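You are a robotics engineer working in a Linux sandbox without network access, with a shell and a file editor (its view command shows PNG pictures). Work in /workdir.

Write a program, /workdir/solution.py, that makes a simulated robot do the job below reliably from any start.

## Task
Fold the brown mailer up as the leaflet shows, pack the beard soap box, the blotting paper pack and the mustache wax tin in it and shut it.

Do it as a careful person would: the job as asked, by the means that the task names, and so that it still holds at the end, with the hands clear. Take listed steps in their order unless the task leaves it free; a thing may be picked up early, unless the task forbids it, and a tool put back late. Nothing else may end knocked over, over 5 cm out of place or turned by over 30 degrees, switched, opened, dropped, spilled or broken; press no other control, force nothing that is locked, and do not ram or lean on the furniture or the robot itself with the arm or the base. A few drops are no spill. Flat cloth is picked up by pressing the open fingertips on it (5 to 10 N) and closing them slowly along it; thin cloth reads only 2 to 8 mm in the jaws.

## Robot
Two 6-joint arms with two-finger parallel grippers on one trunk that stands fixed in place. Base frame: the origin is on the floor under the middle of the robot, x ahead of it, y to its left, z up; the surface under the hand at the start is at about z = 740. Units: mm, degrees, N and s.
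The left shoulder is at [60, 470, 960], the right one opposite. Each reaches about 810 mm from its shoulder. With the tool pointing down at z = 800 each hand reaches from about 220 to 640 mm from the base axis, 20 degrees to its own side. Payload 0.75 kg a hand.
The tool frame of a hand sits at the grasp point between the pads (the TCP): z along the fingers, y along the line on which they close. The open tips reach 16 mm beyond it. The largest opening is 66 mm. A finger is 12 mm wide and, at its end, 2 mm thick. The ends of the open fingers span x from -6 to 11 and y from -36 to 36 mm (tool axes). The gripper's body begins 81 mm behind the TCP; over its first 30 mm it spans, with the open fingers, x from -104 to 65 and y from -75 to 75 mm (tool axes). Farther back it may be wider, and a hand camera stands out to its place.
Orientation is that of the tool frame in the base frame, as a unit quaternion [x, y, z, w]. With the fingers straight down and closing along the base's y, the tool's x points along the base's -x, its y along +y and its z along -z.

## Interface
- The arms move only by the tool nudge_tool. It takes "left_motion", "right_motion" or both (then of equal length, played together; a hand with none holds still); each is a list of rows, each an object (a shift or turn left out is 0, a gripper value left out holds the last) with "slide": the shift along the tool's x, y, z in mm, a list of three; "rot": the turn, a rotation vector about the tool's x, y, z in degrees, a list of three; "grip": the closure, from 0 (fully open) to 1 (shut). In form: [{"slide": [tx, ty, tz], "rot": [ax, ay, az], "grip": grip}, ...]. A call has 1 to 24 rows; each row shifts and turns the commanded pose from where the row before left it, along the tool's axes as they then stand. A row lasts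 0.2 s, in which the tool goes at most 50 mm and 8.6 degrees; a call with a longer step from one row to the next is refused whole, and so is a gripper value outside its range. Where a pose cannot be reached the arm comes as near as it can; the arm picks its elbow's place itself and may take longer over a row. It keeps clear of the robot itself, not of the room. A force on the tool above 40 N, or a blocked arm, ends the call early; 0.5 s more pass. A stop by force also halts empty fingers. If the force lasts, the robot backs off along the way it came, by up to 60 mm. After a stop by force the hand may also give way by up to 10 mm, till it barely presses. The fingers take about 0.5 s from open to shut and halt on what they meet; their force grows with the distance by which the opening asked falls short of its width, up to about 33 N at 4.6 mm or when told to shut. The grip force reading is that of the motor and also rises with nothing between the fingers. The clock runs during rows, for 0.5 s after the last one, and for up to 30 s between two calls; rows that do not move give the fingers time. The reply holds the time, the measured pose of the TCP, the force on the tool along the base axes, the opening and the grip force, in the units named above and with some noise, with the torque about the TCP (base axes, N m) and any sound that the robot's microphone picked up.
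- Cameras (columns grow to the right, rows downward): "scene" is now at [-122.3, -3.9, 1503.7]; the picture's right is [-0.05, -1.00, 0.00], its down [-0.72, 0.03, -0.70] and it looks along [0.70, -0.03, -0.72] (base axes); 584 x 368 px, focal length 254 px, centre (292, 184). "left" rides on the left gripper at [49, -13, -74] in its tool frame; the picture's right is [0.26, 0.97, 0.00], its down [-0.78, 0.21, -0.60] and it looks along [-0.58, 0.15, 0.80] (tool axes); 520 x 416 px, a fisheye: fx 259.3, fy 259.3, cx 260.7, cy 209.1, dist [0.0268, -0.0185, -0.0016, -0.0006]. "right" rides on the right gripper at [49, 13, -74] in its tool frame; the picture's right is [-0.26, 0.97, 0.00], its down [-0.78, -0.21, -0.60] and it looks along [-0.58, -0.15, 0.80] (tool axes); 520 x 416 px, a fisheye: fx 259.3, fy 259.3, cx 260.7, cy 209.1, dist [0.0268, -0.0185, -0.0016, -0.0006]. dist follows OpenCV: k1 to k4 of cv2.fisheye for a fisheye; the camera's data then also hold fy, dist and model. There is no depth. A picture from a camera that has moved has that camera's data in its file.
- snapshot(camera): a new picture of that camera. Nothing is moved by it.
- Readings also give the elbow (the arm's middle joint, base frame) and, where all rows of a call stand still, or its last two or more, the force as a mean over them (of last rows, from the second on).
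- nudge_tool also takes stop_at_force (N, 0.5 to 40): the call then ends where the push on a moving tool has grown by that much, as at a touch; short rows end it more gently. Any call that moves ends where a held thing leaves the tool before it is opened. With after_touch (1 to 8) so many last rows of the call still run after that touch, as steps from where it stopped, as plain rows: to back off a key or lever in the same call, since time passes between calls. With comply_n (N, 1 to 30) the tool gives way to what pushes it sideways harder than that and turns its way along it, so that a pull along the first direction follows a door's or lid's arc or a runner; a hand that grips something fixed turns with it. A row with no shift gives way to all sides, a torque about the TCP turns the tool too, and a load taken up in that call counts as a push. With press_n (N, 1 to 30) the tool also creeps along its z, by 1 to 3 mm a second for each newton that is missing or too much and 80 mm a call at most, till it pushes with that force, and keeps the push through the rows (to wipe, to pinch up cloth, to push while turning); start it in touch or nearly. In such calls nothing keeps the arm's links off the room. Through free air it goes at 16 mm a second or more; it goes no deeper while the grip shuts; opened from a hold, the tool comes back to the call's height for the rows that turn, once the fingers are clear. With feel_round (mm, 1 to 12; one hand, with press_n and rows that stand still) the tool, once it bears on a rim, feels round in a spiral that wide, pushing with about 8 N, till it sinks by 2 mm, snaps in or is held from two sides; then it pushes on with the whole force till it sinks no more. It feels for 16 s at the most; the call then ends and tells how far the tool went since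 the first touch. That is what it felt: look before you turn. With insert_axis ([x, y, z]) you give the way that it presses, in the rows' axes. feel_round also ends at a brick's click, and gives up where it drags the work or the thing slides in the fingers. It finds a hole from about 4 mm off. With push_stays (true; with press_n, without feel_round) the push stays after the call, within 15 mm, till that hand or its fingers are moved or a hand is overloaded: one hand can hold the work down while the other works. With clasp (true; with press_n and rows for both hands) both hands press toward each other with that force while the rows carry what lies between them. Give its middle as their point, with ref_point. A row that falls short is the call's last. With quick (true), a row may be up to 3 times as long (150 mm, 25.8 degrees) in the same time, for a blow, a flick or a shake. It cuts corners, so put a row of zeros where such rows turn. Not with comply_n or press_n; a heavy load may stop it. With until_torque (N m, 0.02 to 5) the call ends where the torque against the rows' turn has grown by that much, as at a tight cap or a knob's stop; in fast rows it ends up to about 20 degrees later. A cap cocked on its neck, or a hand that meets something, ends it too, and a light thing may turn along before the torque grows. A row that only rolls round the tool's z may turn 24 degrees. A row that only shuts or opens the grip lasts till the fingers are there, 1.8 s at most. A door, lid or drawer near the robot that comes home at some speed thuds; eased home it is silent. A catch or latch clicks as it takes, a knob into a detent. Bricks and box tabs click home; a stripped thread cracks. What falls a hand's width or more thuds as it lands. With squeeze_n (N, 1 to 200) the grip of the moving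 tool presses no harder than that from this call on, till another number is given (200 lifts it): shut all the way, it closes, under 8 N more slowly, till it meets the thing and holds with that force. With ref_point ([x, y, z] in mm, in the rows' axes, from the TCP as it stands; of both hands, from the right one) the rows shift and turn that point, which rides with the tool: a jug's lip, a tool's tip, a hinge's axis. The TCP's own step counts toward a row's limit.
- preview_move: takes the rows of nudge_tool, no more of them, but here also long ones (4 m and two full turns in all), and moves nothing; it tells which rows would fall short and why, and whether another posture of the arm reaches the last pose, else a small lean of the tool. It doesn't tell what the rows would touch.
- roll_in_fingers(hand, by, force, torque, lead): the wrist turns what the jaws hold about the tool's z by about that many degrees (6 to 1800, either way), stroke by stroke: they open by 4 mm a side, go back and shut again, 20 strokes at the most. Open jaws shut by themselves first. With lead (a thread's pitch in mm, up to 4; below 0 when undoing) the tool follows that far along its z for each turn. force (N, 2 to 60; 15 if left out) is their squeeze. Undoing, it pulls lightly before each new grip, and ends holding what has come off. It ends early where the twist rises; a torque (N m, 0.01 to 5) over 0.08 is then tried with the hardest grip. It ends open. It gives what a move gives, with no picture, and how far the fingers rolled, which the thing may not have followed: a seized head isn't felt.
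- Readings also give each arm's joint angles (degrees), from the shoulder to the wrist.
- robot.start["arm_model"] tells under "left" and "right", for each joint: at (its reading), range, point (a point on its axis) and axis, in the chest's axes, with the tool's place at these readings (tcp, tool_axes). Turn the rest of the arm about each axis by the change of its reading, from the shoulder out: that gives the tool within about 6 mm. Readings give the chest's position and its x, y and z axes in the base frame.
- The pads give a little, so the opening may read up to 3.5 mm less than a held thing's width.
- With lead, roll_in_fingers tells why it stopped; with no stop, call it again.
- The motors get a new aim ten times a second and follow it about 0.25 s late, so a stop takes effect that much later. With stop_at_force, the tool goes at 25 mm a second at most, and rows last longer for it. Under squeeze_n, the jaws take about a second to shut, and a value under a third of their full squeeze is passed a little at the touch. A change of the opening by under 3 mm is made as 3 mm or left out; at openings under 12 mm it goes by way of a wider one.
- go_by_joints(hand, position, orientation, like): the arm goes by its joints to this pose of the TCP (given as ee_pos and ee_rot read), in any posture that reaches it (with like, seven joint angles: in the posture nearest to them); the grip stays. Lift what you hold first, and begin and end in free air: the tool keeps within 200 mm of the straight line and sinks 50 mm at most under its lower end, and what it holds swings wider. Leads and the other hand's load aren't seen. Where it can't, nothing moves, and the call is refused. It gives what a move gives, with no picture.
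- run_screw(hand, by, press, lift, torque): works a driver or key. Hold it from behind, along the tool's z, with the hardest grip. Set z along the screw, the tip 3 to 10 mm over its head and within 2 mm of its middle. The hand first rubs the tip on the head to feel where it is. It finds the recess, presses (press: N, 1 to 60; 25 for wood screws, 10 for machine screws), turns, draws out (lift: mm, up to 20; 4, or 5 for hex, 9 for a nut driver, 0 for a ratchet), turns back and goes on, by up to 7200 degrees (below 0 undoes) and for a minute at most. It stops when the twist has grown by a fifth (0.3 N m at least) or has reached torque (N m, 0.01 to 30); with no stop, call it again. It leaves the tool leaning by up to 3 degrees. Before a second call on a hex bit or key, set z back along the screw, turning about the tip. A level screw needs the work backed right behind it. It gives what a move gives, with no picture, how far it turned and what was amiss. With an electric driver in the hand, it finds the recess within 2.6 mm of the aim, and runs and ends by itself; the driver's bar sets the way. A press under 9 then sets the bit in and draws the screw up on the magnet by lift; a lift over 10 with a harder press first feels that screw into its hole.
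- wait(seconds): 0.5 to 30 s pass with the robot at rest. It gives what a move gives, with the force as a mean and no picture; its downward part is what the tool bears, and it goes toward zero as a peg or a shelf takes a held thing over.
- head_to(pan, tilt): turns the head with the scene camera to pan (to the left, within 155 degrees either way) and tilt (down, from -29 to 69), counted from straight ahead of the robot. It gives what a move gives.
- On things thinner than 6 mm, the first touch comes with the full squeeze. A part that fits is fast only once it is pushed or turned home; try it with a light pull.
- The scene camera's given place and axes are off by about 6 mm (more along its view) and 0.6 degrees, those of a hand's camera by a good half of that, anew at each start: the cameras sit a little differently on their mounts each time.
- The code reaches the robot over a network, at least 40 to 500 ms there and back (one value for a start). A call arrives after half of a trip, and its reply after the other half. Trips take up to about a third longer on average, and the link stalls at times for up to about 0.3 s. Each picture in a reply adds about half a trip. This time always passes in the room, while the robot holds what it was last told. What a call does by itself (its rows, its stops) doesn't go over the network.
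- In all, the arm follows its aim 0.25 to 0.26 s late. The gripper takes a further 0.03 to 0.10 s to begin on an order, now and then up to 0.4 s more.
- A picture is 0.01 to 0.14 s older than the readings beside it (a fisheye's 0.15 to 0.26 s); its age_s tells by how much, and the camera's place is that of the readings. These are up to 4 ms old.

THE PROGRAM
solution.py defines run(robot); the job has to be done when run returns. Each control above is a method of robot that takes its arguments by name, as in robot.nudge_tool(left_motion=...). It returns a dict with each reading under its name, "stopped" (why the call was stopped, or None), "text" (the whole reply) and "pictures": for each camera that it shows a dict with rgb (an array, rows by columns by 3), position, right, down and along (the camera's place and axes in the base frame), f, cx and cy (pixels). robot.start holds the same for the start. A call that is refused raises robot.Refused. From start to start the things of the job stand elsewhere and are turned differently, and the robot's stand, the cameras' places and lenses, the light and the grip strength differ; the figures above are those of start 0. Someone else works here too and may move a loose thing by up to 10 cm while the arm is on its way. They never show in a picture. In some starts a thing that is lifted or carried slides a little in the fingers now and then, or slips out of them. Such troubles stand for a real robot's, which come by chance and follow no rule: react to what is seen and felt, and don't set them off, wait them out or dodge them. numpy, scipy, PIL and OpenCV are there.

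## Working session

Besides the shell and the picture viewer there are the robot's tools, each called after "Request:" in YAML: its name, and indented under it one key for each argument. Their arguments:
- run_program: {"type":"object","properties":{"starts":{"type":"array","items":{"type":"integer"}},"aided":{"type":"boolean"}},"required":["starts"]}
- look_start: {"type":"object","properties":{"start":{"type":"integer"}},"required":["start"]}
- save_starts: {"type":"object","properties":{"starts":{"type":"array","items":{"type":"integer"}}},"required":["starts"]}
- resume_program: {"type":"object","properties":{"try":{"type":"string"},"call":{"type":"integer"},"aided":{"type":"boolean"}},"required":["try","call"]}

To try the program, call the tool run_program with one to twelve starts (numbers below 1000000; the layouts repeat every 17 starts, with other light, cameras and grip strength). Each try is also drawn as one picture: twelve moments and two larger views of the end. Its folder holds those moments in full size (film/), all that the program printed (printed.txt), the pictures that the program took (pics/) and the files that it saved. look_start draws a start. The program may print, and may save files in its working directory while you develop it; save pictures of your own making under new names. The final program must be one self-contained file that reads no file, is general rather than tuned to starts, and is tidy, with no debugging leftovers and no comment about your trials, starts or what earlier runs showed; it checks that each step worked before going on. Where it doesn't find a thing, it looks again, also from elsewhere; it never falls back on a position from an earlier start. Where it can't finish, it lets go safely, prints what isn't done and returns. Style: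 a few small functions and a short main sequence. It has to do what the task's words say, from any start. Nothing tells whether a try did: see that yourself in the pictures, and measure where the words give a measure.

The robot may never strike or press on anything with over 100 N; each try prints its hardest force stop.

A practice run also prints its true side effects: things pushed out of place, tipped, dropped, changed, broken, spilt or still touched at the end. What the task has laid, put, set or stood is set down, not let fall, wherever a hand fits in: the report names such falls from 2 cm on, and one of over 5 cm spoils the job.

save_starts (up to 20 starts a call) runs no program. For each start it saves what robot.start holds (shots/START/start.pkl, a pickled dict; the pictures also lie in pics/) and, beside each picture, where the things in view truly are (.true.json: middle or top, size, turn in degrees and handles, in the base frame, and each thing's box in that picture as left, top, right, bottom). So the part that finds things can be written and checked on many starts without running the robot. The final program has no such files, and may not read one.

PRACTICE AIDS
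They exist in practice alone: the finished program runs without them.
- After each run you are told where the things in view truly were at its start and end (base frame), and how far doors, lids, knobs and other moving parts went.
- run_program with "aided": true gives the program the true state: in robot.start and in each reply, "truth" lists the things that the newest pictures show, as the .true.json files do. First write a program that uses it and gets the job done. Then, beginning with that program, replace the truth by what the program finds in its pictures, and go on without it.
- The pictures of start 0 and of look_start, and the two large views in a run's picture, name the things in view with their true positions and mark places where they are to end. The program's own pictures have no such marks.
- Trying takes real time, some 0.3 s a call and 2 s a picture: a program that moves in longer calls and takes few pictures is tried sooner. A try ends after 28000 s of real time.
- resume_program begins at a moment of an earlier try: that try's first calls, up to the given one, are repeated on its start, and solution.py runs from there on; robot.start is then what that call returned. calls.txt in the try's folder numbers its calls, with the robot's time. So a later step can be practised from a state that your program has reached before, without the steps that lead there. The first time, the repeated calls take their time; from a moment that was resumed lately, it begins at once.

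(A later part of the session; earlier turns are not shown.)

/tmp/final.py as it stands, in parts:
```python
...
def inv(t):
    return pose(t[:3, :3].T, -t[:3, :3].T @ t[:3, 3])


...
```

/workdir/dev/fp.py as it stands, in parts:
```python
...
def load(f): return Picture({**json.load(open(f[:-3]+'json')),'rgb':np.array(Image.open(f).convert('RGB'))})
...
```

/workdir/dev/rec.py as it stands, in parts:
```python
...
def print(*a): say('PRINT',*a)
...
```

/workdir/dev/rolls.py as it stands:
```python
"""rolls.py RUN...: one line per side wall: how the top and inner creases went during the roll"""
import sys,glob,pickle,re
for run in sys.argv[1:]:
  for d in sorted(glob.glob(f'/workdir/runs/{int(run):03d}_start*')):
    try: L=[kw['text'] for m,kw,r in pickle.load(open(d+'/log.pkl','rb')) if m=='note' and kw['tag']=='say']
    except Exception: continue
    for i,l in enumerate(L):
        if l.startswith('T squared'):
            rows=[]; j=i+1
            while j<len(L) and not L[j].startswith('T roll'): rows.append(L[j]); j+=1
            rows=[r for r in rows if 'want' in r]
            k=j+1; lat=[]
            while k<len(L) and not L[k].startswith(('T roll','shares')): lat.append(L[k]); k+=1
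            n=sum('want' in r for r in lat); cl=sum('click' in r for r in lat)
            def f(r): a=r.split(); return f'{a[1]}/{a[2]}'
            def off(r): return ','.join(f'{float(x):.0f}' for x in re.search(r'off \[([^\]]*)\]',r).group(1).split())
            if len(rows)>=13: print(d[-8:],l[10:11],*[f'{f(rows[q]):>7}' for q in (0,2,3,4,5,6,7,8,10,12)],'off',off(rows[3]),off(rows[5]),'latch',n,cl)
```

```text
truly, at the start (base frame, mm): brown mailer middle [318.0, -7.0, 741.0], turned -86.0 degrees; beard soap box middle [407.0, 363.0, 750.0], turned -117.0 degrees; brown mailer inside top [322.0, -7.0, 743.0], turned -86.0 degrees; blotting paper pack middle [553.0, 312.0, 749.0], turned 105.0 degrees; mustache wax tin middle [384.0, -289.0, 749.0], turned -163.0 degrees; brown mailer left inner wall middle [305.0, 186.0, 741.0], turned to 0.0 degrees (shut 90.0, open 0.0); brown mailer left wall top middle [307.0, 152.0, 741.0], turned to 0.0 degrees (shut 90.0, open 0.0); brown mailer left back ear middle [397.0, 113.0, 741.0], turned to 0.0 degrees (shut 90.0, open 0.0); brown mailer back wall middle [406.0, -1.0, 741.0], turned to -0.0 degrees (shut 90.0, open 0.0); brown mailer left outer wall middle [309.0, 117.0, 741.0], turned to -0.0 degrees (shut 90.0, open 0.0); brown mailer right outer wall middle [326.0, -132.0, 741.0], turned to -0.0 degrees (shut 90.0, open 0.0); brown mailer right back ear middle [412.0, -116.0, 741.0], turned to 0.0 degrees (shut 90.0, open 0.0); brown mailer right wall top middle [328.0, -167.0, 741.0], turned to 0.0 degrees (shut 90.0, open 0.0); brown mailer front wall middle [230.0, -13.0, 741.0], turned to 0.0 degrees (shut 90.0, open 0.0); brown mailer right front ear middle [239.0, -128.0, 741.0], turned to -0.0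 degrees (shut 90.0, open 0.0); brown mailer left lid wing middle [485.0, 109.0, 741.0], turned to 0.0 degrees (shut 90.0, open 0.0)
truly, at the end (base frame, mm): brown mailer left wall top middle [364.0, 102.0, 805.0], turned to 88.1 degrees (shut 90.0, open 0.0); brown mailer right wall top middle [365.0, -79.0, 804.0], turned to 90.4 degrees (shut 90.0, open 0.0); brown mailer left outer wall middle [364.0, 105.0, 773.0], turned to 89.6 degrees (shut 90.0, open 0.0); brown mailer left lid wing middle [365.0, 93.0, 779.0], turned to 92.3 degrees (shut 90.0, open 0.0); brown mailer right outer wall middle [365.0, -82.0, 773.0], turned to 89.6 degrees (shut 90.0, open 0.0); brown mailer left inner wall middle [364.0, 98.0, 774.0], turned to 91.3 degrees (shut 90.0, open 0.0); brown mailer right lid wing middle [366.0, -69.0, 779.0], turned to 92.7 degrees (shut 90.0, open 0.0); brown mailer right inner wall middle [365.0, -75.0, 773.0], turned to 88.9 degrees (shut 90.0, open 0.0); brown mailer lid middle [365.0, 11.0, 802.0], turned to 91.5 degrees (shut 90.0, open 0.0); brown mailer front wall middle [308.0, 11.0, 773.0], turned to 89.3 degrees (shut 90.0, open 0.0); leaflet middle [722.0, 97.0, 873.0], turned -88.0 degrees
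truly, parts that move: brown mailer left inner wall turns from 90 (shut) to 0 (open) degrees: 0 at the start, -0.1 to 110.2 on the way, 91.3 at the end; brown mailer left wall top turns from 90 (shut) to 0 (open) degrees: 0 at the start, 0 to 99.2 on the way, 88.1 at the end; brown mailer left back ear turns from 90 (shut) to 0 (open) degrees: 0 at the start, -55.8 to 149.9 on the way, 89.5 at the end; brown mailer back wall turns from 90 (shut) to 0 (open) degrees: -0 at the start, -0 to 155.2 on the way, 90.9 at the end; brown mailer left outer wall turns from 90 (shut) to 0 (open) degrees: -0 at the start, -0 to 90.5 on the way, 89.6 at the end; brown mailer right outer wall turns from 90 (shut) to 0 (open) degrees: -0 at the start, -0.1 to 90.4 on the way, 89.6 at the end; brown mailer right back ear turns from 90 (shut) to 0 (open) degrees: 0 at the start, -55.4 to 150.1 on the way, 89.5 at the end; brown mailer right wall top turns from 90 (shut) to 0 (open) degrees: 0 at the start, 0 to 99.2 on the way, 90.4 at the end

start 152: the program ran to its end; ended at 1921 s after 1120 calls; force stops 0; side effects: none; picture: runs/079_start152/film.png
truly, at the start (base frame, mm): brown mailer middle [338.0, 62.0, 741.0], turned -125.0 degrees; beard soap box middle [393.0, 386.0, 750.0], turned -134.0 degrees; brown mailer inside top [341.0, 60.0, 743.0], turned -125.0 degrees; blotting paper pack middle [291.0, 294.0, 749.0], turned 72.0 degrees; mustache wax tin middle [463.0, -222.0, 749.0], turned -35.0 degrees; brown mailer right outer wall middle [267.0, -41.0, 741.0], turned to -0.0 degrees (shut 90.0, open 0.0); brown mailer left inner wall middle [448.0, 222.0, 741.0], turned to 0.0 degrees (shut 90.0, open 0.0); brown mailer right wall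 top middle [247.0, -69.0, 741.0], turned to 0.0 degrees (shut 90.0, open 0.0); brown mailer right back ear middle [344.0, -81.0, 741.0], turned to 0.0 degrees (shut 90.0, open 0.0); brown mailer left front ear middle [332.0, 206.0, 741.0], turned to -0.0 degrees (shut 90.0, open 0.0); brown mailer right front ear middle [201.0, 17.0, 741.0], turned to -0.0 degrees (shut 90.0, open 0.0); brown mailer left wall top middle [428.0, 194.0, 741.0], turned to 0.0 degrees (shut 90.0, open 0.0); brown mailer right inner wall middle [228.0, -98.0, 741.0], turned to 0.0 degrees (shut 90.0, open 0.0); brown mailer back wall middle [410.0, 12.0, 741.0], turned to -0.0 degrees (shut 90.0, open 0.0); brown mailer front wall middle [266.0, 112.0, 741.0], turned to 0.0 degrees (shut 90.0, open 0.0); brown mailer left outer wall middle [409.0, 165.0, 741.0], turned to -0.0 degrees (shut 90.0, open 0.0)
truly, at the end (base frame, mm): brown mailer right wall top middle [366.0, -81.0, 804.0], turned to 93.5 degrees (shut 90.0, open 0.0); brown mailer left wall top middle [364.0, 99.0, 805.0], turned to 88.2 degrees (shut 90.0, open 0.0); brown mailer right outer wall middle [366.0, -85.0, 773.0], turned to 89.6 degrees (shut 90.0, open 0.0); brown mailer right lid wing middle [367.0, -72.0, 779.0], turned to 93.1 degrees (shut 90.0, open 0.0); brown mailer right inner wall middle [366.0, -77.0, 773.0], turned to 85.8 degrees (shut 90.0, open 0.0); brown mailer left outer wall middle [364.0, 102.0, 773.0], turned to 89.6 degrees (shut 90.0, open 0.0); brown mailer left lid wing middle [366.0, 89.0, 779.0], turned to 93.9 degrees (shut 90.0, open 0.0); brown mailer left inner wall middle [364.0, 95.0, 774.0], turned to 91.2 degrees (shut 90.0, open 0.0); brown mailer lid middle [366.0, 9.0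, 802.0], turned to 91.5 degrees (shut 90.0, open 0.0); brown mailer front wall middle [308.0, 8.0, 773.0], turned to 89.3 degrees (shut 90.0, open 0.0)
truly, parts that move: brown mailer right outer wall turns from 90 (shut) to 0 (open) degrees: -0 at the start, -0.1 to 90.5 on the way, 89.6 at the end; brown mailer left inner wall turns from 90 (shut) to 0 (open) degrees: 0 at the start, -0.1 to 110.1 on the way, 91.2 at the end; brown mailer right wall top turns from 90 (shut) to 0 (open) degrees: 0 at the start, 0 to 99.2 on the way, 93.5 at the end; brown mailer right back ear turns from 90 (shut) to 0 (open) degrees: 0 at the start, -50.3 to 155.7 on the way, 89.5 at the end; brown mailer left front ear turns from 90 (shut) to 0 (open) degrees: -0 at the start, -68.8 to 153.2 on the way, 89.5 at the end; brown mailer right front ear turns from 90 (shut) to 0 (open) degrees: -0 at the start, -68.8 to 158.2 on the way, 89.5 at the end; brown mailer left wall top turns from 90 (shut) to 0 (open) degrees: 0 at the start, 0 to 99.2 on the way, 88.2 at the end; brown mailer right inner wall turns from 90 (shut) to 0 (open) degrees: 0 at the start, -0.1 to 110.7 on the way, 85.8 at the end

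start 153: the program ran to its end; ended at 1880 s after 1126 calls; force stops 0; side effects: none; picture: runs/079_start153/film.png
truly, at the start (base frame, mm): brown mailer middle [321.0, 63.0, 741.0], turned -73.0 degrees; beard soap box middle [294.0, 372.0, 750.0], turned -165.0 degrees; brown mailer inside top [324.0, 64.0, 743.0], turned -73.0 degrees; blotting paper pack middle [563.0, 300.0, 749.0], turned 128.0 degrees; mustache wax tin middle [278.0, -214.0, 749.0], turned -14.0 degrees; brown mailer right outer wall middle [358.0, -57.0, 741.0], turned to -0.0 degrees (shut 90.0, open 0.0); brown mailer right wall top middle [368.0, -90.0, 741.0], turned to 0.0 degrees (shut 90.0, open 0.0); brown mailer right front ear middle [272.0, -72.0, 741.0], turned to -0.0 degrees (shut 90.0, open 0.0); brown mailer right back ear middle [437.0, -21.0, 741.0], turned to 0.0 degrees (shut 90.0, open 0.0); brown mailer right inner wall middle [378.0, -123.0, 741.0], turned to 0.0 degrees (shut 90.0, open 0.0); brown mailer front wall middle [237.0, 37.0, 741.0], turned to 0.0 degrees (shut 90.0, open 0.0); brown mailer back wall middle [405.0, 89.0, 741.0], turned to -0.0 degrees (shut 90.0, open 0.0); brown mailer right lid wing middle [519.0, 14.0, 741.0], turned to 0.0 degrees (shut 90.0, open 0.0); brown mailer left lid wing middle [457.0, 215.0, 741.0], turned to 0.0 degrees (shut 90.0, open 0.0); brown mailer lid middle [487.0, 114.0, 741.0], turned to -0.0 degrees (shut 90.0, open 0.0); brown mailer left outer wall middle [284.0, 182.0, 741.0], turned to -0.0 degrees (shut 90.0, open 0.0)
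truly, at the end (base frame, mm): brown mailer right wall top middle [371.0, -85.0, 804.0], turned to 90.7 degrees (shut 90.0, open 0.0); brown mailer left wall top middle [374.0, 95.0, 805.0], turned to 88.9 degrees (shut 90.0, open 0.0); brown mailer right outer wall middle [371.0, -89.0, 773.0], turned to 89.6 degrees (shut 90.0, open 0.0); brown mailer right lid wing middle [372.0, -76.0, 779.0], turned to 92.5 degrees (shut 90.0, open 0.0); brown mailer right inner wall middle [371.0, -82.0, 773.0], turned to 88.7 degrees (shut 90.0, open 0.0); brown mailer left outer wall middle [374.0, 98.0, 773.0], turned to 89.6 degrees (shut 90.0, open 0.0); brown mailer left lid wing middle [375.0, 86.0, 779.0], turned to 91.6 degrees (shut 90.0, open 0.0); brown mailer left inner wall middle [374.0, 91.0, 774.0], turned to 90.4 degrees (shut 90.0, open 0.0); brown mailer lid middle [373.0, 5.0, 802.0], turned to 91.5 degrees (shut 90.0, open 0.0); brown mailer front wall middle [316.0, 6.0, 773.0], turned to 89.3 degrees (shut 90.0, open 0.0); brown mailer back wall middle [428.0, 4.0, 773.0], turned to 90.9 degrees (shut 90.0, open 0.0); leaflet middle [740.0, 121.0, 873.0], turned -90.0 degrees
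truly, parts that move: brown mailer right outer wall turns from 90 (shut) to 0 (open) degrees: -0 at the start, -0.1 to 90.4 on the way, 89.6 at the end; brown mailer right wall top turns from 90 (shut) to 0 (open) degrees: 0 at the start, 0 to 99.6 on the way, 90.7 at the end; brown mailer right front ear turns from 90 (shut) to 0 (open) degrees: -0 at the start, -65 to 150.1 on the way, 89.5 at the end; brown mailer right back ear turns from 90 (shut) to 0 (open) degrees: 0 at the start, -64.3 to 153.8 on the way, 89.5 at the end; brown mailer right inner wall turns from 90 (shut) to 0 (open) degrees: 0 at the start, -0.1 to 108.5 on the way, 88.7 at the end; brown mailer front wall turns from 90 (shut) to 0 (open) degrees: 0 at the start, 0 to 157 on the way, 89.3 at the end; brown mailer back wall turns from 90 (shut) to 0 (open) degrees: -0 at the start, -0 to 158.1 on the way, 90.9 at the end; brown mailer right lid wing turns from 90 (shut) to 0 (open) degrees: 0 at the start, 0 to 158.4 on the way, 92.5 at the end

start 154: the program ran to its end; ended at 1896 s after 1111 calls; force stops 0; side effects: none; picture: runs/079_start154/film.png
truly, at the start (base frame, mm): brown mailer middle [326.0, 64.0, 741.0], turned -79.0 degrees; beard soap box middle [432.0, 296.0, 750.0], turned -54.0 degrees; brown mailer inside top [330.0, 65.0, 743.0], turned -79.0 degrees; blotting paper pack middle [487.0, 422.0, 749.0], turned -43.0 degrees; mustache wax tin middle [432.0, -266.0, 749.0], turned 56.0 degrees; brown mailer right wall top middle [356.0, -93.0, 741.0], turned to 0.0 degrees (shut 90.0, open 0.0); brown mailer right outer wall middle [349.0, -59.0, 741.0], turned to -0.0 degrees (shut 90.0, open 0.0); brown mailer right inner wall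 middle [363.0, -126.0, 741.0], turned to 0.0 degrees (shut 90.0, open 0.0); brown mailer right front ear middle [263.0, -65.0, 741.0], turned to -0.0 degrees (shut 90.0, open 0.0); brown mailer right back ear middle [433.0, -32.0, 741.0], turned to 0.0 degrees (shut 90.0, open 0.0); brown mailer front wall middle [240.0, 48.0, 741.0], turned to 0.0 degrees (shut 90.0, open 0.0); brown mailer back wall middle [412.0, 81.0, 741.0], turned to -0.0 degrees (shut 90.0, open 0.0); brown mailer left inner wall middle [289.0, 255.0, 741.0], turned to 0.0 degrees (shut 90.0, open 0.0); brown mailer right lid wing middle [517.0, -6.0, 741.0], turned to 0.0 degrees (shut 90.0, open 0.0); brown mailer left back ear middle [389.0, 193.0, 741.0], turned to 0.0 degrees (shut 90.0, open 0.0); brown mailer left wall top middle [295.0, 221.0, 741.0], turned to 0.0 degrees (shut 90.0, open 0.0)
truly, at the end (base frame, mm): brown mailer right wall top middle [373.0, -82.0, 804.0], turned to 91.1 degrees (shut 90.0, open 0.0); brown mailer left wall top middle [364.0, 99.0, 804.0], turned to 92.8 degrees (shut 90.0, open 0.0); brown mailer left outer wall middle [363.0, 102.0, 773.0], turned to 89.6 degrees (shut 90.0, open 0.0); brown mailer right outer wall middle [373.0, -85.0, 773.0], turned to 89.6 degrees (shut 90.0, open 0.0); brown mailer right lid wing middle [374.0, -72.0, 779.0], turned to 93.0 degrees (shut 90.0, open 0.0); brown mailer left lid wing middle [365.0, 90.0, 779.0], turned to 92.3 degrees (shut 90.0, open 0.0); brown mailer right inner wall middle [373.0, -78.0, 773.0], turned to 88.3 degrees (shut 90.0, open 0.0); brown mailer left inner wall middle [364.0, 95.0, 773.0], turned to 86.6 degrees (shut 90.0, open 0.0); brown mailer lid middle [369.0, 9.0, 802.0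], turned to 91.5 degrees (shut 90.0, open 0.0); brown mailer front wall middle [312.0, 6.0, 773.0], turned to 89.3 degrees (shut 90.0, open 0.0); brown mailer tuck flap middle [315.0, 6.0, 772.0], turned to 88.1 degrees (shut 90.0, open 0.0); brown mailer back wall middle [424.0, 11.0, 773.0], turned to 90.9 degrees (shut 90.0, open 0.0)
truly, parts that move: brown mailer right wall top turns from 90 (shut) to 0 (open) degrees: 0 at the start, 0 to 99.4 on the way, 91.1 at the end; brown mailer right outer wall turns from 90 (shut) to 0 (open) degrees: -0 at the start, -0.1 to 90.4 on the way, 89.6 at the end; brown mailer right inner wall turns from 90 (shut) to 0 (open) degrees: 0 at the start, -0.1 to 110.9 on the way, 88.3 at the end; brown mailer right front ear turns from 90 (shut) to 0 (open) degrees: -0 at the start, -66.5 to 144.4 on the way, 89.5 at the end; brown mailer right back ear turns from 90 (shut) to 0 (open) degrees: 0 at the start, -65 to 152.7 on the way, 89.5 at the end; brown mailer front wall turns from 90 (shut) to 0 (open) degrees: 0 at the start, 0 to 157.4 on the way, 89.3 at the end; brown mailer back wall turns from 90 (shut) to 0 (open) degrees: -0 at the start, -0 to 158.3 on the way, 90.9 at the end; brown mailer left inner wall turns from 90 (shut) to 0 (open) degrees: 0 at the start, -0.1 to 109.9 on the way, 86.6 at the end

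start 155: the program ran to its end; ended at 1792 s after 1183 calls; force stops 0; side effects: none; picture: runs/079_start155/film.png
truly, at the start (base frame, mm): brown mailer middle [304.0, 24.0, 741.0], turned -53.0 degrees; beard soap box middle [506.0, 433.0, 750.0], turned -14.0 degrees; brown mailer inside top [307.0, 26.0, 743.0], turned -53.0 degrees; blotting paper pack middle [417.0, 326.0, 749.0], turned 148.0 degrees; mustache wax tin middle [507.0, -234.0, 749.0], turned -134.0 degrees; brown mailer right outer wall middle [379.0, -76.0, 741.0], turned to -0.0 degrees (shut 90.0, open 0.0); brown mailer right wall top middle [400.0, -104.0, 741.0], turned to 0.0 degrees (shut 90.0, open 0.0); brown mailer right front ear middle [303.0, -120.0, 741.0], turned to -0.0 degrees (shut 90.0, open 0.0); brown mailer right inner wall middle [420.0, -132.0, 741.0], turned to 0.0 degrees (shut 90.0, open 0.0); brown mailer right back ear middle [442.0, -16.0, 741.0], turned to 0.0 degrees (shut 90.0, open 0.0); brown mailer front wall middle [234.0, -29.0, 741.0], turned to 0.0 degrees (shut 90.0, open 0.0); brown mailer left lid wing middle [381.0, 213.0, 741.0], turned to 0.0 degrees (shut 90.0, open 0.0); brown mailer back wall middle [375.0, 77.0, 741.0], turned to -0.0 degrees (shut 90.0, open 0.0); brown mailer left back ear middle [305.0, 168.0, 741.0], turned to 0.0 degrees (shut 90.0, open 0.0); brown mailer tuck flap middle [510.0, 178.0, 741.0], turned to -0.0 degrees (shut 90.0, open 0.0); brown mailer lid middle [444.0, 128.0, 741.0], turned to -0.0 degrees (shut 90.0, open 0.0)
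truly, at the end (base frame, mm): brown mailer left wall top middle [365.0, 105.0, 805.0], turned to 90.0 degrees (shut 90.0, open 0.0); brown mailer right wall top middle [363.0, -75.0, 804.0], turned to 90.6 degrees (shut 90.0, open 0.0); brown mailer left outer wall middle [365.0, 108.0, 773.0], turned to 89.6 degrees (shut 90.0, open 0.0); brown mailer left lid wing middle [366.0, 97.0, 779.0], turned to 90.8 degrees (shut 90.0, open 0.0); brown mailer left inner wall middle [365.0, 101.0, 774.0], turned to 89.4 degrees (shut 90.0, open 0.0); brown mailer right outer wall middle [363.0, -79.0, 773.0], turned to 89.6 degrees (shut 90.0, open 0.0); brown mailer right lid wing middle [364.0, -66.0, 779.0], turned to 93.3 degrees (shut 90.0, open 0.0); brown mailer right inner wall middle [363.0, -71.0, 773.0], turned to 88.7 degrees (shut 90.0, open 0.0); brown mailer lid middle [364.0, 15.0, 802.0], turned to 91.5 degrees (shut 90.0, open 0.0); brown mailer front wall middle [307.0, 16.0, 773.0], turned to 89.4 degrees (shut 90.0, open 0.0); brown mailer back wall middle [420.0, 14.0, 773.0], turned to 90.9 degrees (shut 90.0, open 0.0); leaflet middle [718.0, 75.0, 873.0], turned -87.0 degrees
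truly, parts that move: brown mailer right outer wall turns from 90 (shut) to 0 (open) degrees: -0 at the start, -0.1 to 90.5 on the way, 89.6 at the end; brown mailer right wall top turns from 90 (shut) to 0 (open) degrees: 0 at the start, 0 to 99.5 on the way, 90.6 at the end; brown mailer right front ear turns from 90 (shut) to 0 (open) degrees: -0 at the start, -63.7 to 145.1 on the way, 89.7 at the end; brown mailer right inner wall turns from 90 (shut) to 0 (open) degrees: 0 at the start, -0.1 to 111.2 on the way, 88.7 at the end; brown mailer right back ear turns from 90 (shut) to 0 (open) degrees: 0 at the start, -61.8 to 159.1 on the way, 89.5 at the end; brown mailer front wall turns from 90 (shut) to 0 (open) degrees: 0 at the start, 0 to 156.6 on the way, 89.4 at the end; brown mailer left lid wing turns from 90 (shut) to 0 (open) degrees: 0 at the start, 0 to 156.1 on the way, 90.8 at the end; brown mailer back wall turns from 90 (shut) to 0 (open) degrees: -0 at the start, -0 to 157.5 on the way, 90.9 at the end

start 156: the program ran to its end; ended at 1727 s after 1114 calls; force stops 0; side effects: none; picture: runs/079_start156/film.png
truly, at the start (base frame, mm): brown mailer middle [262.0, 169.0, 741.0], turned -58.0 degrees; beard soap box middle [298.0, 400.0, 750.0], turned 59.0 degrees; brown mailer inside top [265.0, 172.0, 743.0], turned -58.0 degrees; blotting paper pack middle [432.0, 460.0, 749.0], turned 112.0 degrees; mustache wax tin middle [362.0, -213.0, 749.0], turned -57.0 degrees; brown mailer right inner wall middle [364.0, 5.0, 741.0], turned to 0.0 degrees (shut 90.0, open 0.0); brown mailer right wall top middle [346.0, 34.0, 741.0], turned to 0.0 degrees (shut 90.0, open 0.0); brown mailer right outer wall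 middle [328.0, 63.0, 741.0], turned to -0.0 degrees (shut 90.0, open 0.0); brown mailer right front ear middle [249.0, 26.0, 741.0], turned to -0.0 degrees (shut 90.0, open 0.0); brown mailer right back ear middle [396.0, 118.0, 741.0], turned to 0.0 degrees (shut 90.0, open 0.0); brown mailer right lid wing middle [466.0, 172.0, 741.0], turned to 0.0 degrees (shut 90.0, open 0.0); brown mailer front wall middle [187.0, 123.0, 741.0], turned to 0.0 degrees (shut 90.0, open 0.0); brown mailer left back ear middle [275.0, 313.0, 741.0], turned to 0.0 degrees (shut 90.0, open 0.0); brown mailer left lid wing middle [355.0, 351.0, 741.0], turned to 0.0 degrees (shut 90.0, open 0.0); brown mailer back wall middle [337.0, 216.0, 741.0], turned to -0.0 degrees (shut 90.0, open 0.0); brown mailer lid middle [410.0, 262.0, 741.0], turned to -0.0 degrees (shut 90.0, open 0.0)
truly, at the end (base frame, mm): brown mailer left wall top middle [370.0, 106.0, 805.0], turned to 89.6 degrees (shut 90.0, open 0.0); brown mailer right wall top middle [373.0, -75.0, 804.0], turned to 92.2 degrees (shut 90.0, open 0.0); brown mailer left outer wall middle [370.0, 109.0, 773.0], turned to 89.6 degrees (shut 90.0, open 0.0); brown mailer left lid wing middle [372.0, 96.0, 779.0], turned to 92.4 degrees (shut 90.0, open 0.0); brown mailer left inner wall middle [370.0, 102.0, 774.0], turned to 89.8 degrees (shut 90.0, open 0.0); brown mailer right outer wall middle [373.0, -78.0, 773.0], turned to 89.6 degrees (shut 90.0, open 0.0); brown mailer right lid wing middle [374.0, -65.0, 779.0], turned to 93.3 degrees (shut 90.0, open 0.0); brown mailer right inner wall middle [373.0, -71.0, 773.0], turned to 87.1 degrees (shut 90.0, open 0.0); brown mailer lid middle [372.0, 15.0, 802.0], turned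 to 91.5 degrees (shut 90.0, open 0.0); brown mailer front wall middle [315.0, 15.0, 773.0], turned to 89.4 degrees (shut 90.0, open 0.0); brown mailer back wall middle [427.0, 16.0, 773.0], turned to 90.9 degrees (shut 90.0, open 0.0); leaflet middle [707.0, 107.0, 873.0], turned -92.0 degrees
truly, parts that move: brown mailer right inner wall turns from 90 (shut) to 0 (open) degrees: 0 at the start, -0.1 to 105 on the way, 87.1 at the end; brown mailer right wall top turns from 90 (shut) to 0 (open) degrees: 0 at the start, 0 to 99.5 on the way, 92.2 at the end; brown mailer right outer wall turns from 90 (shut) to 0 (open) degrees: -0 at the start, -0.1 to 90.5 on the way, 89.6 at the end; brown mailer right front ear turns from 90 (shut) to 0 (open) degrees: -0 at the start, -68.6 to 157.4 on the way, 89.5 at the end; brown mailer right back ear turns from 90 (shut) to 0 (open) degrees: 0 at the start, -46.1 to 152 on the way, 89.5 at the end; brown mailer right lid wing turns from 90 (shut) to 0 (open) degrees: 0 at the start, -0.9 to 160.2 on the way, 93.3 at the end; brown mailer front wall turns from 90 (shut) to 0 (open) degrees: 0 at the start, 0 to 158.1 on the way, 89.4 at the end; brown mailer left back ear turns from 90 (shut) to 0 (open) degrees: 0 at the start, -45.8 to 153.4 on the way, 89.5 at the end

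start 157: the program ran to its end; ended at 1867 s after 1142 calls; force stops 1, the hardest at 40 N; side effects: none; picture: runs/079_start157/film.png
truly, at the start (base frame, mm): brown mailer middle [298.0, 93.0, 741.0], turned -116.0 degrees; beard soap box middle [472.0, 318.0, 750.0], turned 56.0 degrees; brown mailer inside top [301.0, 91.0, 743.0], turned -116.0 degrees; blotting paper pack middle [363.0, 453.0, 749.0], turned 28.0 degrees; mustache wax tin middle [289.0, -332.0, 749.0], turned 94.0 degrees; brown mailer right back ear middle [324.0, -49.0, 741.0], turned to 0.0 degrees (shut 90.0, open 0.0); brown mailer right lid wing middle [408.0, -79.0, 741.0], turned to 0.0 degrees (shut 90.0, open 0.0); brown mailer back wall middle [377.0, 54.0, 741.0], turned to -0.0 degrees (shut 90.0, open 0.0); brown mailer right outer wall middle [242.0, -19.0, 741.0], turned to -0.0 degrees (shut 90.0, open 0.0); brown mailer lid middle [454.0, 15.0, 741.0], turned to -0.0 degrees (shut 90.0, open 0.0); brown mailer right wall top middle [227.0, -50.0, 741.0], turned to 0.0 degrees (shut 90.0, open 0.0); brown mailer right inner wall middle [211.0, -81.0, 741.0], turned to 0.0 degrees (shut 90.0, open 0.0); brown mailer left inner wall middle [384.0, 267.0, 741.0], turned to 0.0 degrees (shut 90.0, open 0.0); brown mailer tuck flap middle [528.0, -21.0, 741.0], turned to -0.0 degrees (shut 90.0, open 0.0); brown mailer left wall top middle [368.0, 236.0, 741.0], turned to 0.0 degrees (shut 90.0, open 0.0); brown mailer left front ear middle [271.0, 234.0, 741.0], turned to -0.0 degrees (shut 90.0, open 0.0)
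truly, at the end (base frame, mm): brown mailer left wall top middle [370.0, 106.0, 805.0], turned to 90.1 degrees (shut 90.0, open 0.0); brown mailer right wall top middle [371.0, -74.0, 804.0], turned to 90.9 degrees (shut 90.0, open 0.0); brown mailer left outer wall middle [370.0, 110.0, 773.0], turned to 89.6 degrees (shut 90.0, open 0.0); brown mailer left lid wing middle [372.0, 98.0, 779.0], turned to 91.2 degrees (shut 90.0, open 0.0); brown mailer left inner wall middle [370.0, 103.0, 774.0], turned to 89.3 degrees (shut 90.0, open 0.0); brown mailer right outer wall middle [371.0, -77.0, 773.0], turned to 89.6 degrees (shut 90.0, open 0.0); brown mailer right lid wing middle [372.0, -65.0, 779.0], turned to 92.8 degrees (shut 90.0, open 0.0); brown mailer right inner wall middle [371.0, -70.0, 773.0], turned to 88.5 degrees (shut 90.0, open 0.0); brown mailer lid middle [371.0, 16.0, 802.0], turned to 91.5 degrees (shut 90.0, open 0.0); brown mailer front wall middle [314.0, 16.0, 773.0], turned to 89.4 degrees (shut 90.0, open 0.0)
truly, parts that move: brown mailer right back ear turns from 90 (shut) to 0 (open) degrees: 0 at the start, -44.1 to 152.7 on the way, 89.5 at the end; brown mailer right lid wing turns from 90 (shut) to 0 (open) degrees: 0 at the start, 0 to 159.1 on the way, 92.8 at the end; brown mailer back wall turns from 90 (shut) to 0 (open) degrees: -0 at the start, -0 to 152 on the way, 90.9 at the end; brown mailer right outer wall turns from 90 (shut) to 0 (open) degrees: -0 at the start, -0.1 to 90.5 on the way, 89.6 at the end; brown mailer lid turns from 90 (shut) to 0 (open) degrees: -0 at the start, -3.8 to 91.5 on the way, 91.5 at the end; brown mailer right wall top turns from 90 (shut) to 0 (open) degrees: 0 at the start, 0 to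 99.5 on the way, 90.9 at the end; brown mailer right inner wall turns from 90 (shut) to 0 (open) degrees: 0 at the start, -0.1 to 106.3 on the way, 88.5 at the end; brown mailer left inner wall turns from 90 (shut) to 0 (open) degrees: 0 at the start, -0.1 to 100.3 on the way, 89.3 at the end

start 158: the program ran to its end; ended at 1680 s after 1055 calls; force stops 0; side effects: none; picture: runs/079_start158/film.png
truly, at the start (base frame, mm): brown mailer middle [286.0, -6.0, 741.0], turned -73.0 degrees; beard soap box middle [555.0, 399.0, 750.0], turned 2.0 degrees; brown mailer inside top [290.0, -5.0, 743.0], turned -73.0 degrees; blotting paper pack middle [320.0, 297.0, 749.0], turned 103.0 degrees; mustache wax tin middle [311.0, -330.0, 749.0], turned -166.0 degrees; brown mailer right outer wall middle [323.0, -125.0, 741.0], turned to -0.0 degrees (shut 90.0, open 0.0); brown mailer right back ear middle [403.0, -90.0, 741.0], turned to 0.0 degrees (shut 90.0, open 0.0); brown mailer right wall top middle [333.0, -159.0, 741.0], turned to 0.0 degrees (shut 90.0, open 0.0); brown mailer back wall middle [370.0, 20.0, 741.0], turned to -0.0 degrees (shut 90.0, open 0.0); brown mailer right inner wall middle [343.0, -191.0, 741.0], turned to 0.0 degrees (shut 90.0, open 0.0); brown mailer right front ear middle [237.0, -141.0, 741.0], turned to -0.0 degrees (shut 90.0, open 0.0); brown mailer right lid wing middle [484.0, -55.0, 741.0], turned to 0.0 degrees (shut 90.0, open 0.0); brown mailer front wall middle [202.0, -31.0, 741.0], turned to 0.0 degrees (shut 90.0, open 0.0); brown mailer lid middle [453.0, 45.0, 741.0], turned to -0.0 degrees (shut 90.0, open 0.0); brown mailer left lid wing middle [422.0, 146.0, 741.0], turned to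 0.0 degrees (shut 90.0, open 0.0); brown mailer left back ear middle [335.0, 130.0, 741.0], turned to 0.0 degrees (shut 90.0, open 0.0)
truly, at the end (base frame, mm): brown mailer right wall top middle [370.0, -80.0, 804.0], turned to 92.5 degrees (shut 90.0, open 0.0); brown mailer left wall top middle [373.0, 100.0, 804.0], turned to 92.9 degrees (shut 90.0, open 0.0); brown mailer right outer wall middle [370.0, -84.0, 773.0], turned to 89.6 degrees (shut 90.0, open 0.0); brown mailer right lid wing middle [371.0, -72.0, 779.0], turned to 91.4 degrees (shut 90.0, open 0.0); brown mailer left outer wall middle [373.0, 103.0, 773.0], turned to 89.6 degrees (shut 90.0, open 0.0); brown mailer right inner wall middle [370.0, -77.0, 773.0], turned to 86.9 degrees (shut 90.0, open 0.0); brown mailer left lid wing middle [374.0, 91.0, 779.0], turned to 92.3 degrees (shut 90.0, open 0.0); brown mailer left inner wall middle [373.0, 96.0, 773.0], turned to 86.4 degrees (shut 90.0, open 0.0); brown mailer lid middle [372.0, 10.0, 802.0], turned to 91.5 degrees (shut 90.0, open 0.0); brown mailer front wall middle [315.0, 11.0, 773.0], turned to 89.3 degrees (shut 90.0, open 0.0); brown mailer back wall middle [428.0, 9.0, 773.0], turned to 90.9 degrees (shut 90.0, open 0.0); leaflet middle [720.0, 104.0, 873.0], turned -86.0 degrees
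truly, parts that move: brown mailer right outer wall turns from 90 (shut) to 0 (open) degrees: -0 at the start, -0.1 to 90.4 on the way, 89.6 at the end; brown mailer right back ear turns from 90 (shut) to 0 (open) degrees: 0 at the start, -64.5 to 152.9 on the way, 89.5 at the end; brown mailer right wall top turns from 90 (shut) to 0 (open) degrees: 0 at the start, 0 to 99.7 on the way, 92.5 at the end; brown mailer back wall turns from 90 (shut) to 0 (open) degrees: -0 at the start, -0 to 158.2 on the way, 90.9 at the end; brown mailer right inner wall turns from 90 (shut) to 0 (open) degrees: 0 at the start, -0.1 to 107.1 on the way, 86.9 at the end; brown mailer right front ear turns from 90 (shut) to 0 (open) degrees: -0 at the start, -67.4 to 150.2 on the way, 89.5 at the end; brown mailer right lid wing turns from 90 (shut) to 0 (open) degrees: 0 at the start, 0 to 156.7 on the way, 91.4 at the end; brown mailer front wall turns from 90 (shut) to 0 (open) degrees: 0 at the start, 0 to 157.7 on the way, 89.3 at the end

start 159: the program ran to its end; ended at 1828 s after 1035 calls; force stops 0; side effects: none; picture: runs/079_start159/film.png
truly, at the start (base frame, mm): brown mailer middle [310.0, 95.0, 741.0], turned -105.0 degrees; beard soap box middle [475.0, 303.0, 750.0], turned 72.0 degrees; brown mailer inside top [314.0, 94.0, 743.0], turned -105.0 degrees; blotting paper pack middle [359.0, 413.0, 749.0], turned 150.0 degrees; mustache wax tin middle [437.0, -261.0, 749.0], turned -22.0 degrees; brown mailer right back ear middle [363.0, -39.0, 741.0], turned to 0.0 degrees (shut 90.0, open 0.0); brown mailer right outer wall middle [277.0, -26.0, 741.0], turned to -0.0 degrees (shut 90.0, open 0.0); brown mailer right wall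 top middle [268.0, -59.0, 741.0], turned to 0.0 degrees (shut 90.0, open 0.0); brown mailer right lid wing middle [451.0, -53.0, 741.0], turned to 0.0 degrees (shut 90.0, open 0.0); brown mailer right inner wall middle [259.0, -92.0, 741.0], turned to 0.0 degrees (shut 90.0, open 0.0); brown mailer back wall middle [395.0, 71.0, 741.0], turned to -0.0 degrees (shut 90.0, open 0.0); brown mailer lid middle [478.0, 48.0, 741.0], turned to -0.0 degrees (shut 90.0, open 0.0); brown mailer right front ear middle [196.0, 7.0, 741.0], turned to -0.0 degrees (shut 90.0, open 0.0); brown mailer front wall middle [226.0, 118.0, 741.0], turned to 0.0 degrees (shut 90.0, open 0.0); brown mailer tuck flap middle [558.0, 26.0, 741.0], turned to -0.0 degrees (shut 90.0, open 0.0); brown mailer left inner wall middle [362.0, 282.0, 741.0], turned to 0.0 degrees (shut 90.0, open 0.0)
truly, at the end (base frame, mm): brown mailer left wall top middle [365.0, 105.0, 805.0], turned to 87.0 degrees (shut 90.0, open 0.0); brown mailer right wall top middle [366.0, -75.0, 804.0], turned to 91.7 degrees (shut 90.0, open 0.0); brown mailer left outer wall middle [365.0, 109.0, 773.0], turned to 89.6 degrees (shut 90.0, open 0.0); brown mailer left lid wing middle [366.0, 96.0, 779.0], turned to 92.9 degrees (shut 90.0, open 0.0); brown mailer left inner wall middle [365.0, 101.0, 774.0], turned to 92.3 degrees (shut 90.0, open 0.0); brown mailer right outer wall middle [366.0, -78.0, 773.0], turned to 89.6 degrees (shut 90.0, open 0.0); brown mailer right lid wing middle [367.0, -66.0, 779.0], turned to 93.2 degrees (shut 90.0, open 0.0); brown mailer right inner wall middle [366.0, -71.0, 773.0], turned to 87.6 degrees (shut 90.0, open 0.0); brown mailer lid middle [366.0, 15.0, 802.0], turned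 to 91.5 degrees (shut 90.0, open 0.0); brown mailer front wall middle [308.0, 15.0, 773.0], turned to 89.3 degrees (shut 90.0, open 0.0); brown mailer back wall middle [421.0, 16.0, 773.0], turned to 90.9 degrees (shut 90.0, open 0.0); leaflet middle [731.0, -69.0, 873.0], turned -104.0 degrees
truly, parts that move: brown mailer right back ear turns from 90 (shut) to 0 (open) degrees: 0 at the start, -66.1 to 156.8 on the way, 89.5 at the end; brown mailer right outer wall turns from 90 (shut) to 0 (open) degrees: -0 at the start, -0.1 to 90.5 on the way, 89.6 at the end; brown mailer right wall top turns from 90 (shut) to 0 (open) degrees: 0 at the start, 0 to 99.3 on the way, 91.7 at the end; brown mailer right lid wing turns from 90 (shut) to 0 (open) degrees: 0 at the start, 0 to 159.3 on the way, 93.2 at the end; brown mailer right inner wall turns from 90 (shut) to 0 (open) degrees: 0 at the start, -0.1 to 110.9 on the way, 87.6 at the end; brown mailer back wall turns from 90 (shut) to 0 (open) degrees: -0 at the start, -0 to 158.6 on the way, 90.9 at the end; brown mailer lid turns from 90 (shut) to 0 (open) degrees: -0 at the start, -11.6 to 91.5 on the way, 91.5 at the end; brown mailer right front ear turns from 90 (shut) to 0 (open) degrees: -0 at the start, -67.6 to 152.9 on the way, 89.5 at the end
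```

```bash
cd /workdir; python3 dev/final.py; python3 dev/rolls.py 79; cat > dev/brief.py <<'EOF'
"""brief.py RUN: repeats of steps, troubles, and where the things ended"""
import sys,glob,pickle,numpy as np,collections
for d in sorted(glob.glob(f'/workdir/runs/{int(sys.argv[1]):03d}_start*')):
    L=pickle.load(open(d+'/log.pkl','rb')); S=[kw for m,kw,r in L if m=='note' and kw['tag']=='state']
    c=collections.Counter(k['label'] for k in S); out=[f'{k}x{v}' for k,v in c.items() if v>1]
    out+=['**'+kw['text'][:130] for m,kw,r in L if m=='note' and kw['tag']=='say' and kw['text'].startswith(('PRINT','ERR','slip','SOUND heard: th'))]
    k=[k for k in S if 'pack' in k['label']]
    if k:
        k=k[-1]
        for n,t in k['things'].items(): p=np.linalg.inv(k['box'])@[*t['centre'],1]; out.append(f"({p[0]:.0f},{p[1]:.0f},{p[2]:.0f},t{t['tilt']:.0f})")
    print(d[-3:],*out,sep=' | ')
EOF
python3 dev/brief.py 79
```

```text
1822 lines; longest 134
start148 l    4/18    4/17    3/16   37/24   47/25   67/25   87/25   91/22   99/33   99/50 off -0,-2,-1 -1,-3,-3 latch 11 1
start148 r    14/9    13/8    13/8   37/12   52/12   79/12   99/12   99/15  100/34   99/51 off -3,-0,-1 -4,0,-5 latch 7 1
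start149 l   11/13   11/12   10/11   36/18   49/18   76/17   98/17   99/18   99/34   99/50 off -2,-1,-0 -2,-0,-4 latch 4 1
start149 r    9/14    9/14    8/13   30/20   48/20   69/20   96/19   98/18   99/34   99/50 off -1,-2,0 -2,-2,-4 latch 7 1
start150 l    19/8    19/8    20/8   43/12   62/12   84/12   99/13   99/16   99/34   99/50 off -2,-2,0 -4,-1,-6 latch 3 1
start150 r    15/8    15/8    14/7   38/12   54/12   81/12   99/11   99/14   99/33   99/50 off -2,-1,-1 -4,0,-5 latch 3 1
start151 l   12/12   12/11   11/11   36/17   53/17   74/17   98/17   98/16   99/34   99/49 off -2,-1,0 -2,-1,-4 latch 7 1
start151 r   11/14   11/13   11/13   30/19   46/19   68/19   96/18   99/18   99/35   99/51 off -1,-1,2 -2,-2,-4 latch 7 1
start152 l   11/14   10/12   10/12   29/18   48/18   76/18   98/17   99/18   99/34   99/52 off -3,-0,0 -3,-0,-4 latch 3 1
start152 r   11/12   10/12   11/12   33/19   48/19   74/18   92/18   95/16   99/32   99/48 off -0,-4,2 -2,-2,-4 latch 8 1
start153 l    14/8    14/8    13/7   34/12   49/12   71/12   98/12   99/14   99/34   99/50 off -2,-1,1 -3,-0,-3 latch 3 1
start153 r    16/7    15/7    14/6   35/10   56/10   75/10   99/10   99/15  100/33   99/50 off -2,-1,-0 -3,0,-5 latch 11 1
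start154 l   13/16   13/16   14/16   33/22   47/23   70/23   96/22   97/21   99/35   99/50 off -1,-2,-0 -3,0,-4 latch 7 1
start154 r   12/14   11/12   11/12   35/18   51/18   75/18   99/17   99/18   99/36   99/51 off -2,-0,1 -3,-0,-5 latch 11 1
start155 l   12/13   11/12   10/11   28/17   48/17   72/17   99/16   99/20   99/36   99/52 off -1,-1,0 -3,-1,-4 latch 11 1
start155 r    16/7    15/6    14/6   35/10   50/10   78/10   99/10   99/15  100/36   99/52 off -2,-1,-0 -2,-1,-4 latch 11 1
start156 l    21/5    21/5    22/5    44/9    62/9    83/9   99/10   99/14   99/34   99/50 off -2,0,2 -4,-1,-5 latch 3 1
start156 r   14/13   13/12   12/11   33/16   48/16   73/16   99/16   99/18   99/37   99/52 off -1,-2,-1 -3,-0,-4 latch 3 1
start157 l   11/13   11/12   10/12   31/17   50/17   78/17   97/16   99/18   99/34   99/51 off -1,-1,-1 -2,0,-4 latch 3 1
start157 r    16/6    15/6    15/6   39/10   53/10   74/10   99/10   99/14   99/34   99/50 off 0,-1,-1 -1,-0,-4 latch 3 1
start158 l   13/13   12/12   11/11   32/17   47/17   70/17   95/16   98/17   99/35   99/52 off -1,-2,2 -3,-1,-3 latch 3 1
start158 r    16/8    16/8    15/7   29/11   49/12   78/12   99/12  100/16  100/38   99/53 off -1,-1,0 -2,-2,-4 latch 3 1
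start159 l   12/13   11/12   11/12   29/18   50/18   71/18   95/17   98/17   99/34   99/50 off -2,-2,1 -3,-1,-4 latch 7 1
start159 r   12/10   12/10   12/10   35/16   50/16   69/16   98/15   99/14   99/33   99/49 off -3,-1,1 -4,-1,-4 latch 3 1
148 | bring the blank to 278x2 | pack the beard soap boxx2 | **slip 0 | **slip 2 | **PRINT pack the beard soap box: the beard soap box is not where it was | (4,50,12,t0) | (-3,4,11,t0) | (15,-52,11,t0)
149 | (1,51,12,t0) | (-0,4,11,t0) | (15,-51,11,t0)
150 | **slip 0 | **slip 2 | (5,51,12,t0) | (-3,9,11,t0) | (15,-48,11,t0)
151 | pack the mustache wax tinx2 | **slip 0 | **slip 2 | **PRINT pack the mustache wax tin: the mustache wax tin is not where it was | (0,51,12,t0) | (-4,3,11,t0) | (16,-51,11,t0)
152 | **slip 0 | **slip 2 | (3,50,12,t0) | (-5,8,11,t0) | (17,-51,11,t0)
153 | clear the benchx2 | **PRINT clear the bench: the mustache wax tin is not seen lying under the hand | (6,52,12,t0) | (-7,8,11,t0) | (19,-51,11,t0)
154 | pack the blotting paper packx2 | **slip 0 | **PRINT pack the blotting paper pack: the blotting paper pack is not where it was | (6,52,12,t0) | (-2,6,11,t0) | (13,-53,11,t0)
155 | bring the blank to 278x2 | pack the mustache wax tinx4 | **PRINT pack the mustache wax tin: a move was stopped: stopped in row 4 (right hand): the held thing left the tool; the commanded po | **PRINT pack the mustache wax tin: the mustache wax tin is not where it was | **PRINT pack the mustache wax tin: a move was stopped: stopped in row 9 (right hand): the held thing left the tool; the commanded po | (3,51,12,t0) | (-6,5,11,t0) | (16,-51,11,t0)
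156 | bring the blank to 278x2 | **slip 0 | (5,48,12,t0) | (-5,7,11,t0) | (16,-49,11,t0)
157 | bring the blank to 278x2 | lift the lidx2 | **slip 0 | **PRINT lift the lid: a move was stopped: stopped in row 2 (right hand): the force on the tool passed its limit at 40 N (the reading | (5,51,12,t0) | (-2,7,11,t0) | (15,-51,11,t0)
158 | (-3,52,12,t0) | (-6,6,11,t0) | (16,-51,11,t0)
159 | (0,50,12,t0) | (-3,6,11,t0) | (16,-50,11,t0)
```

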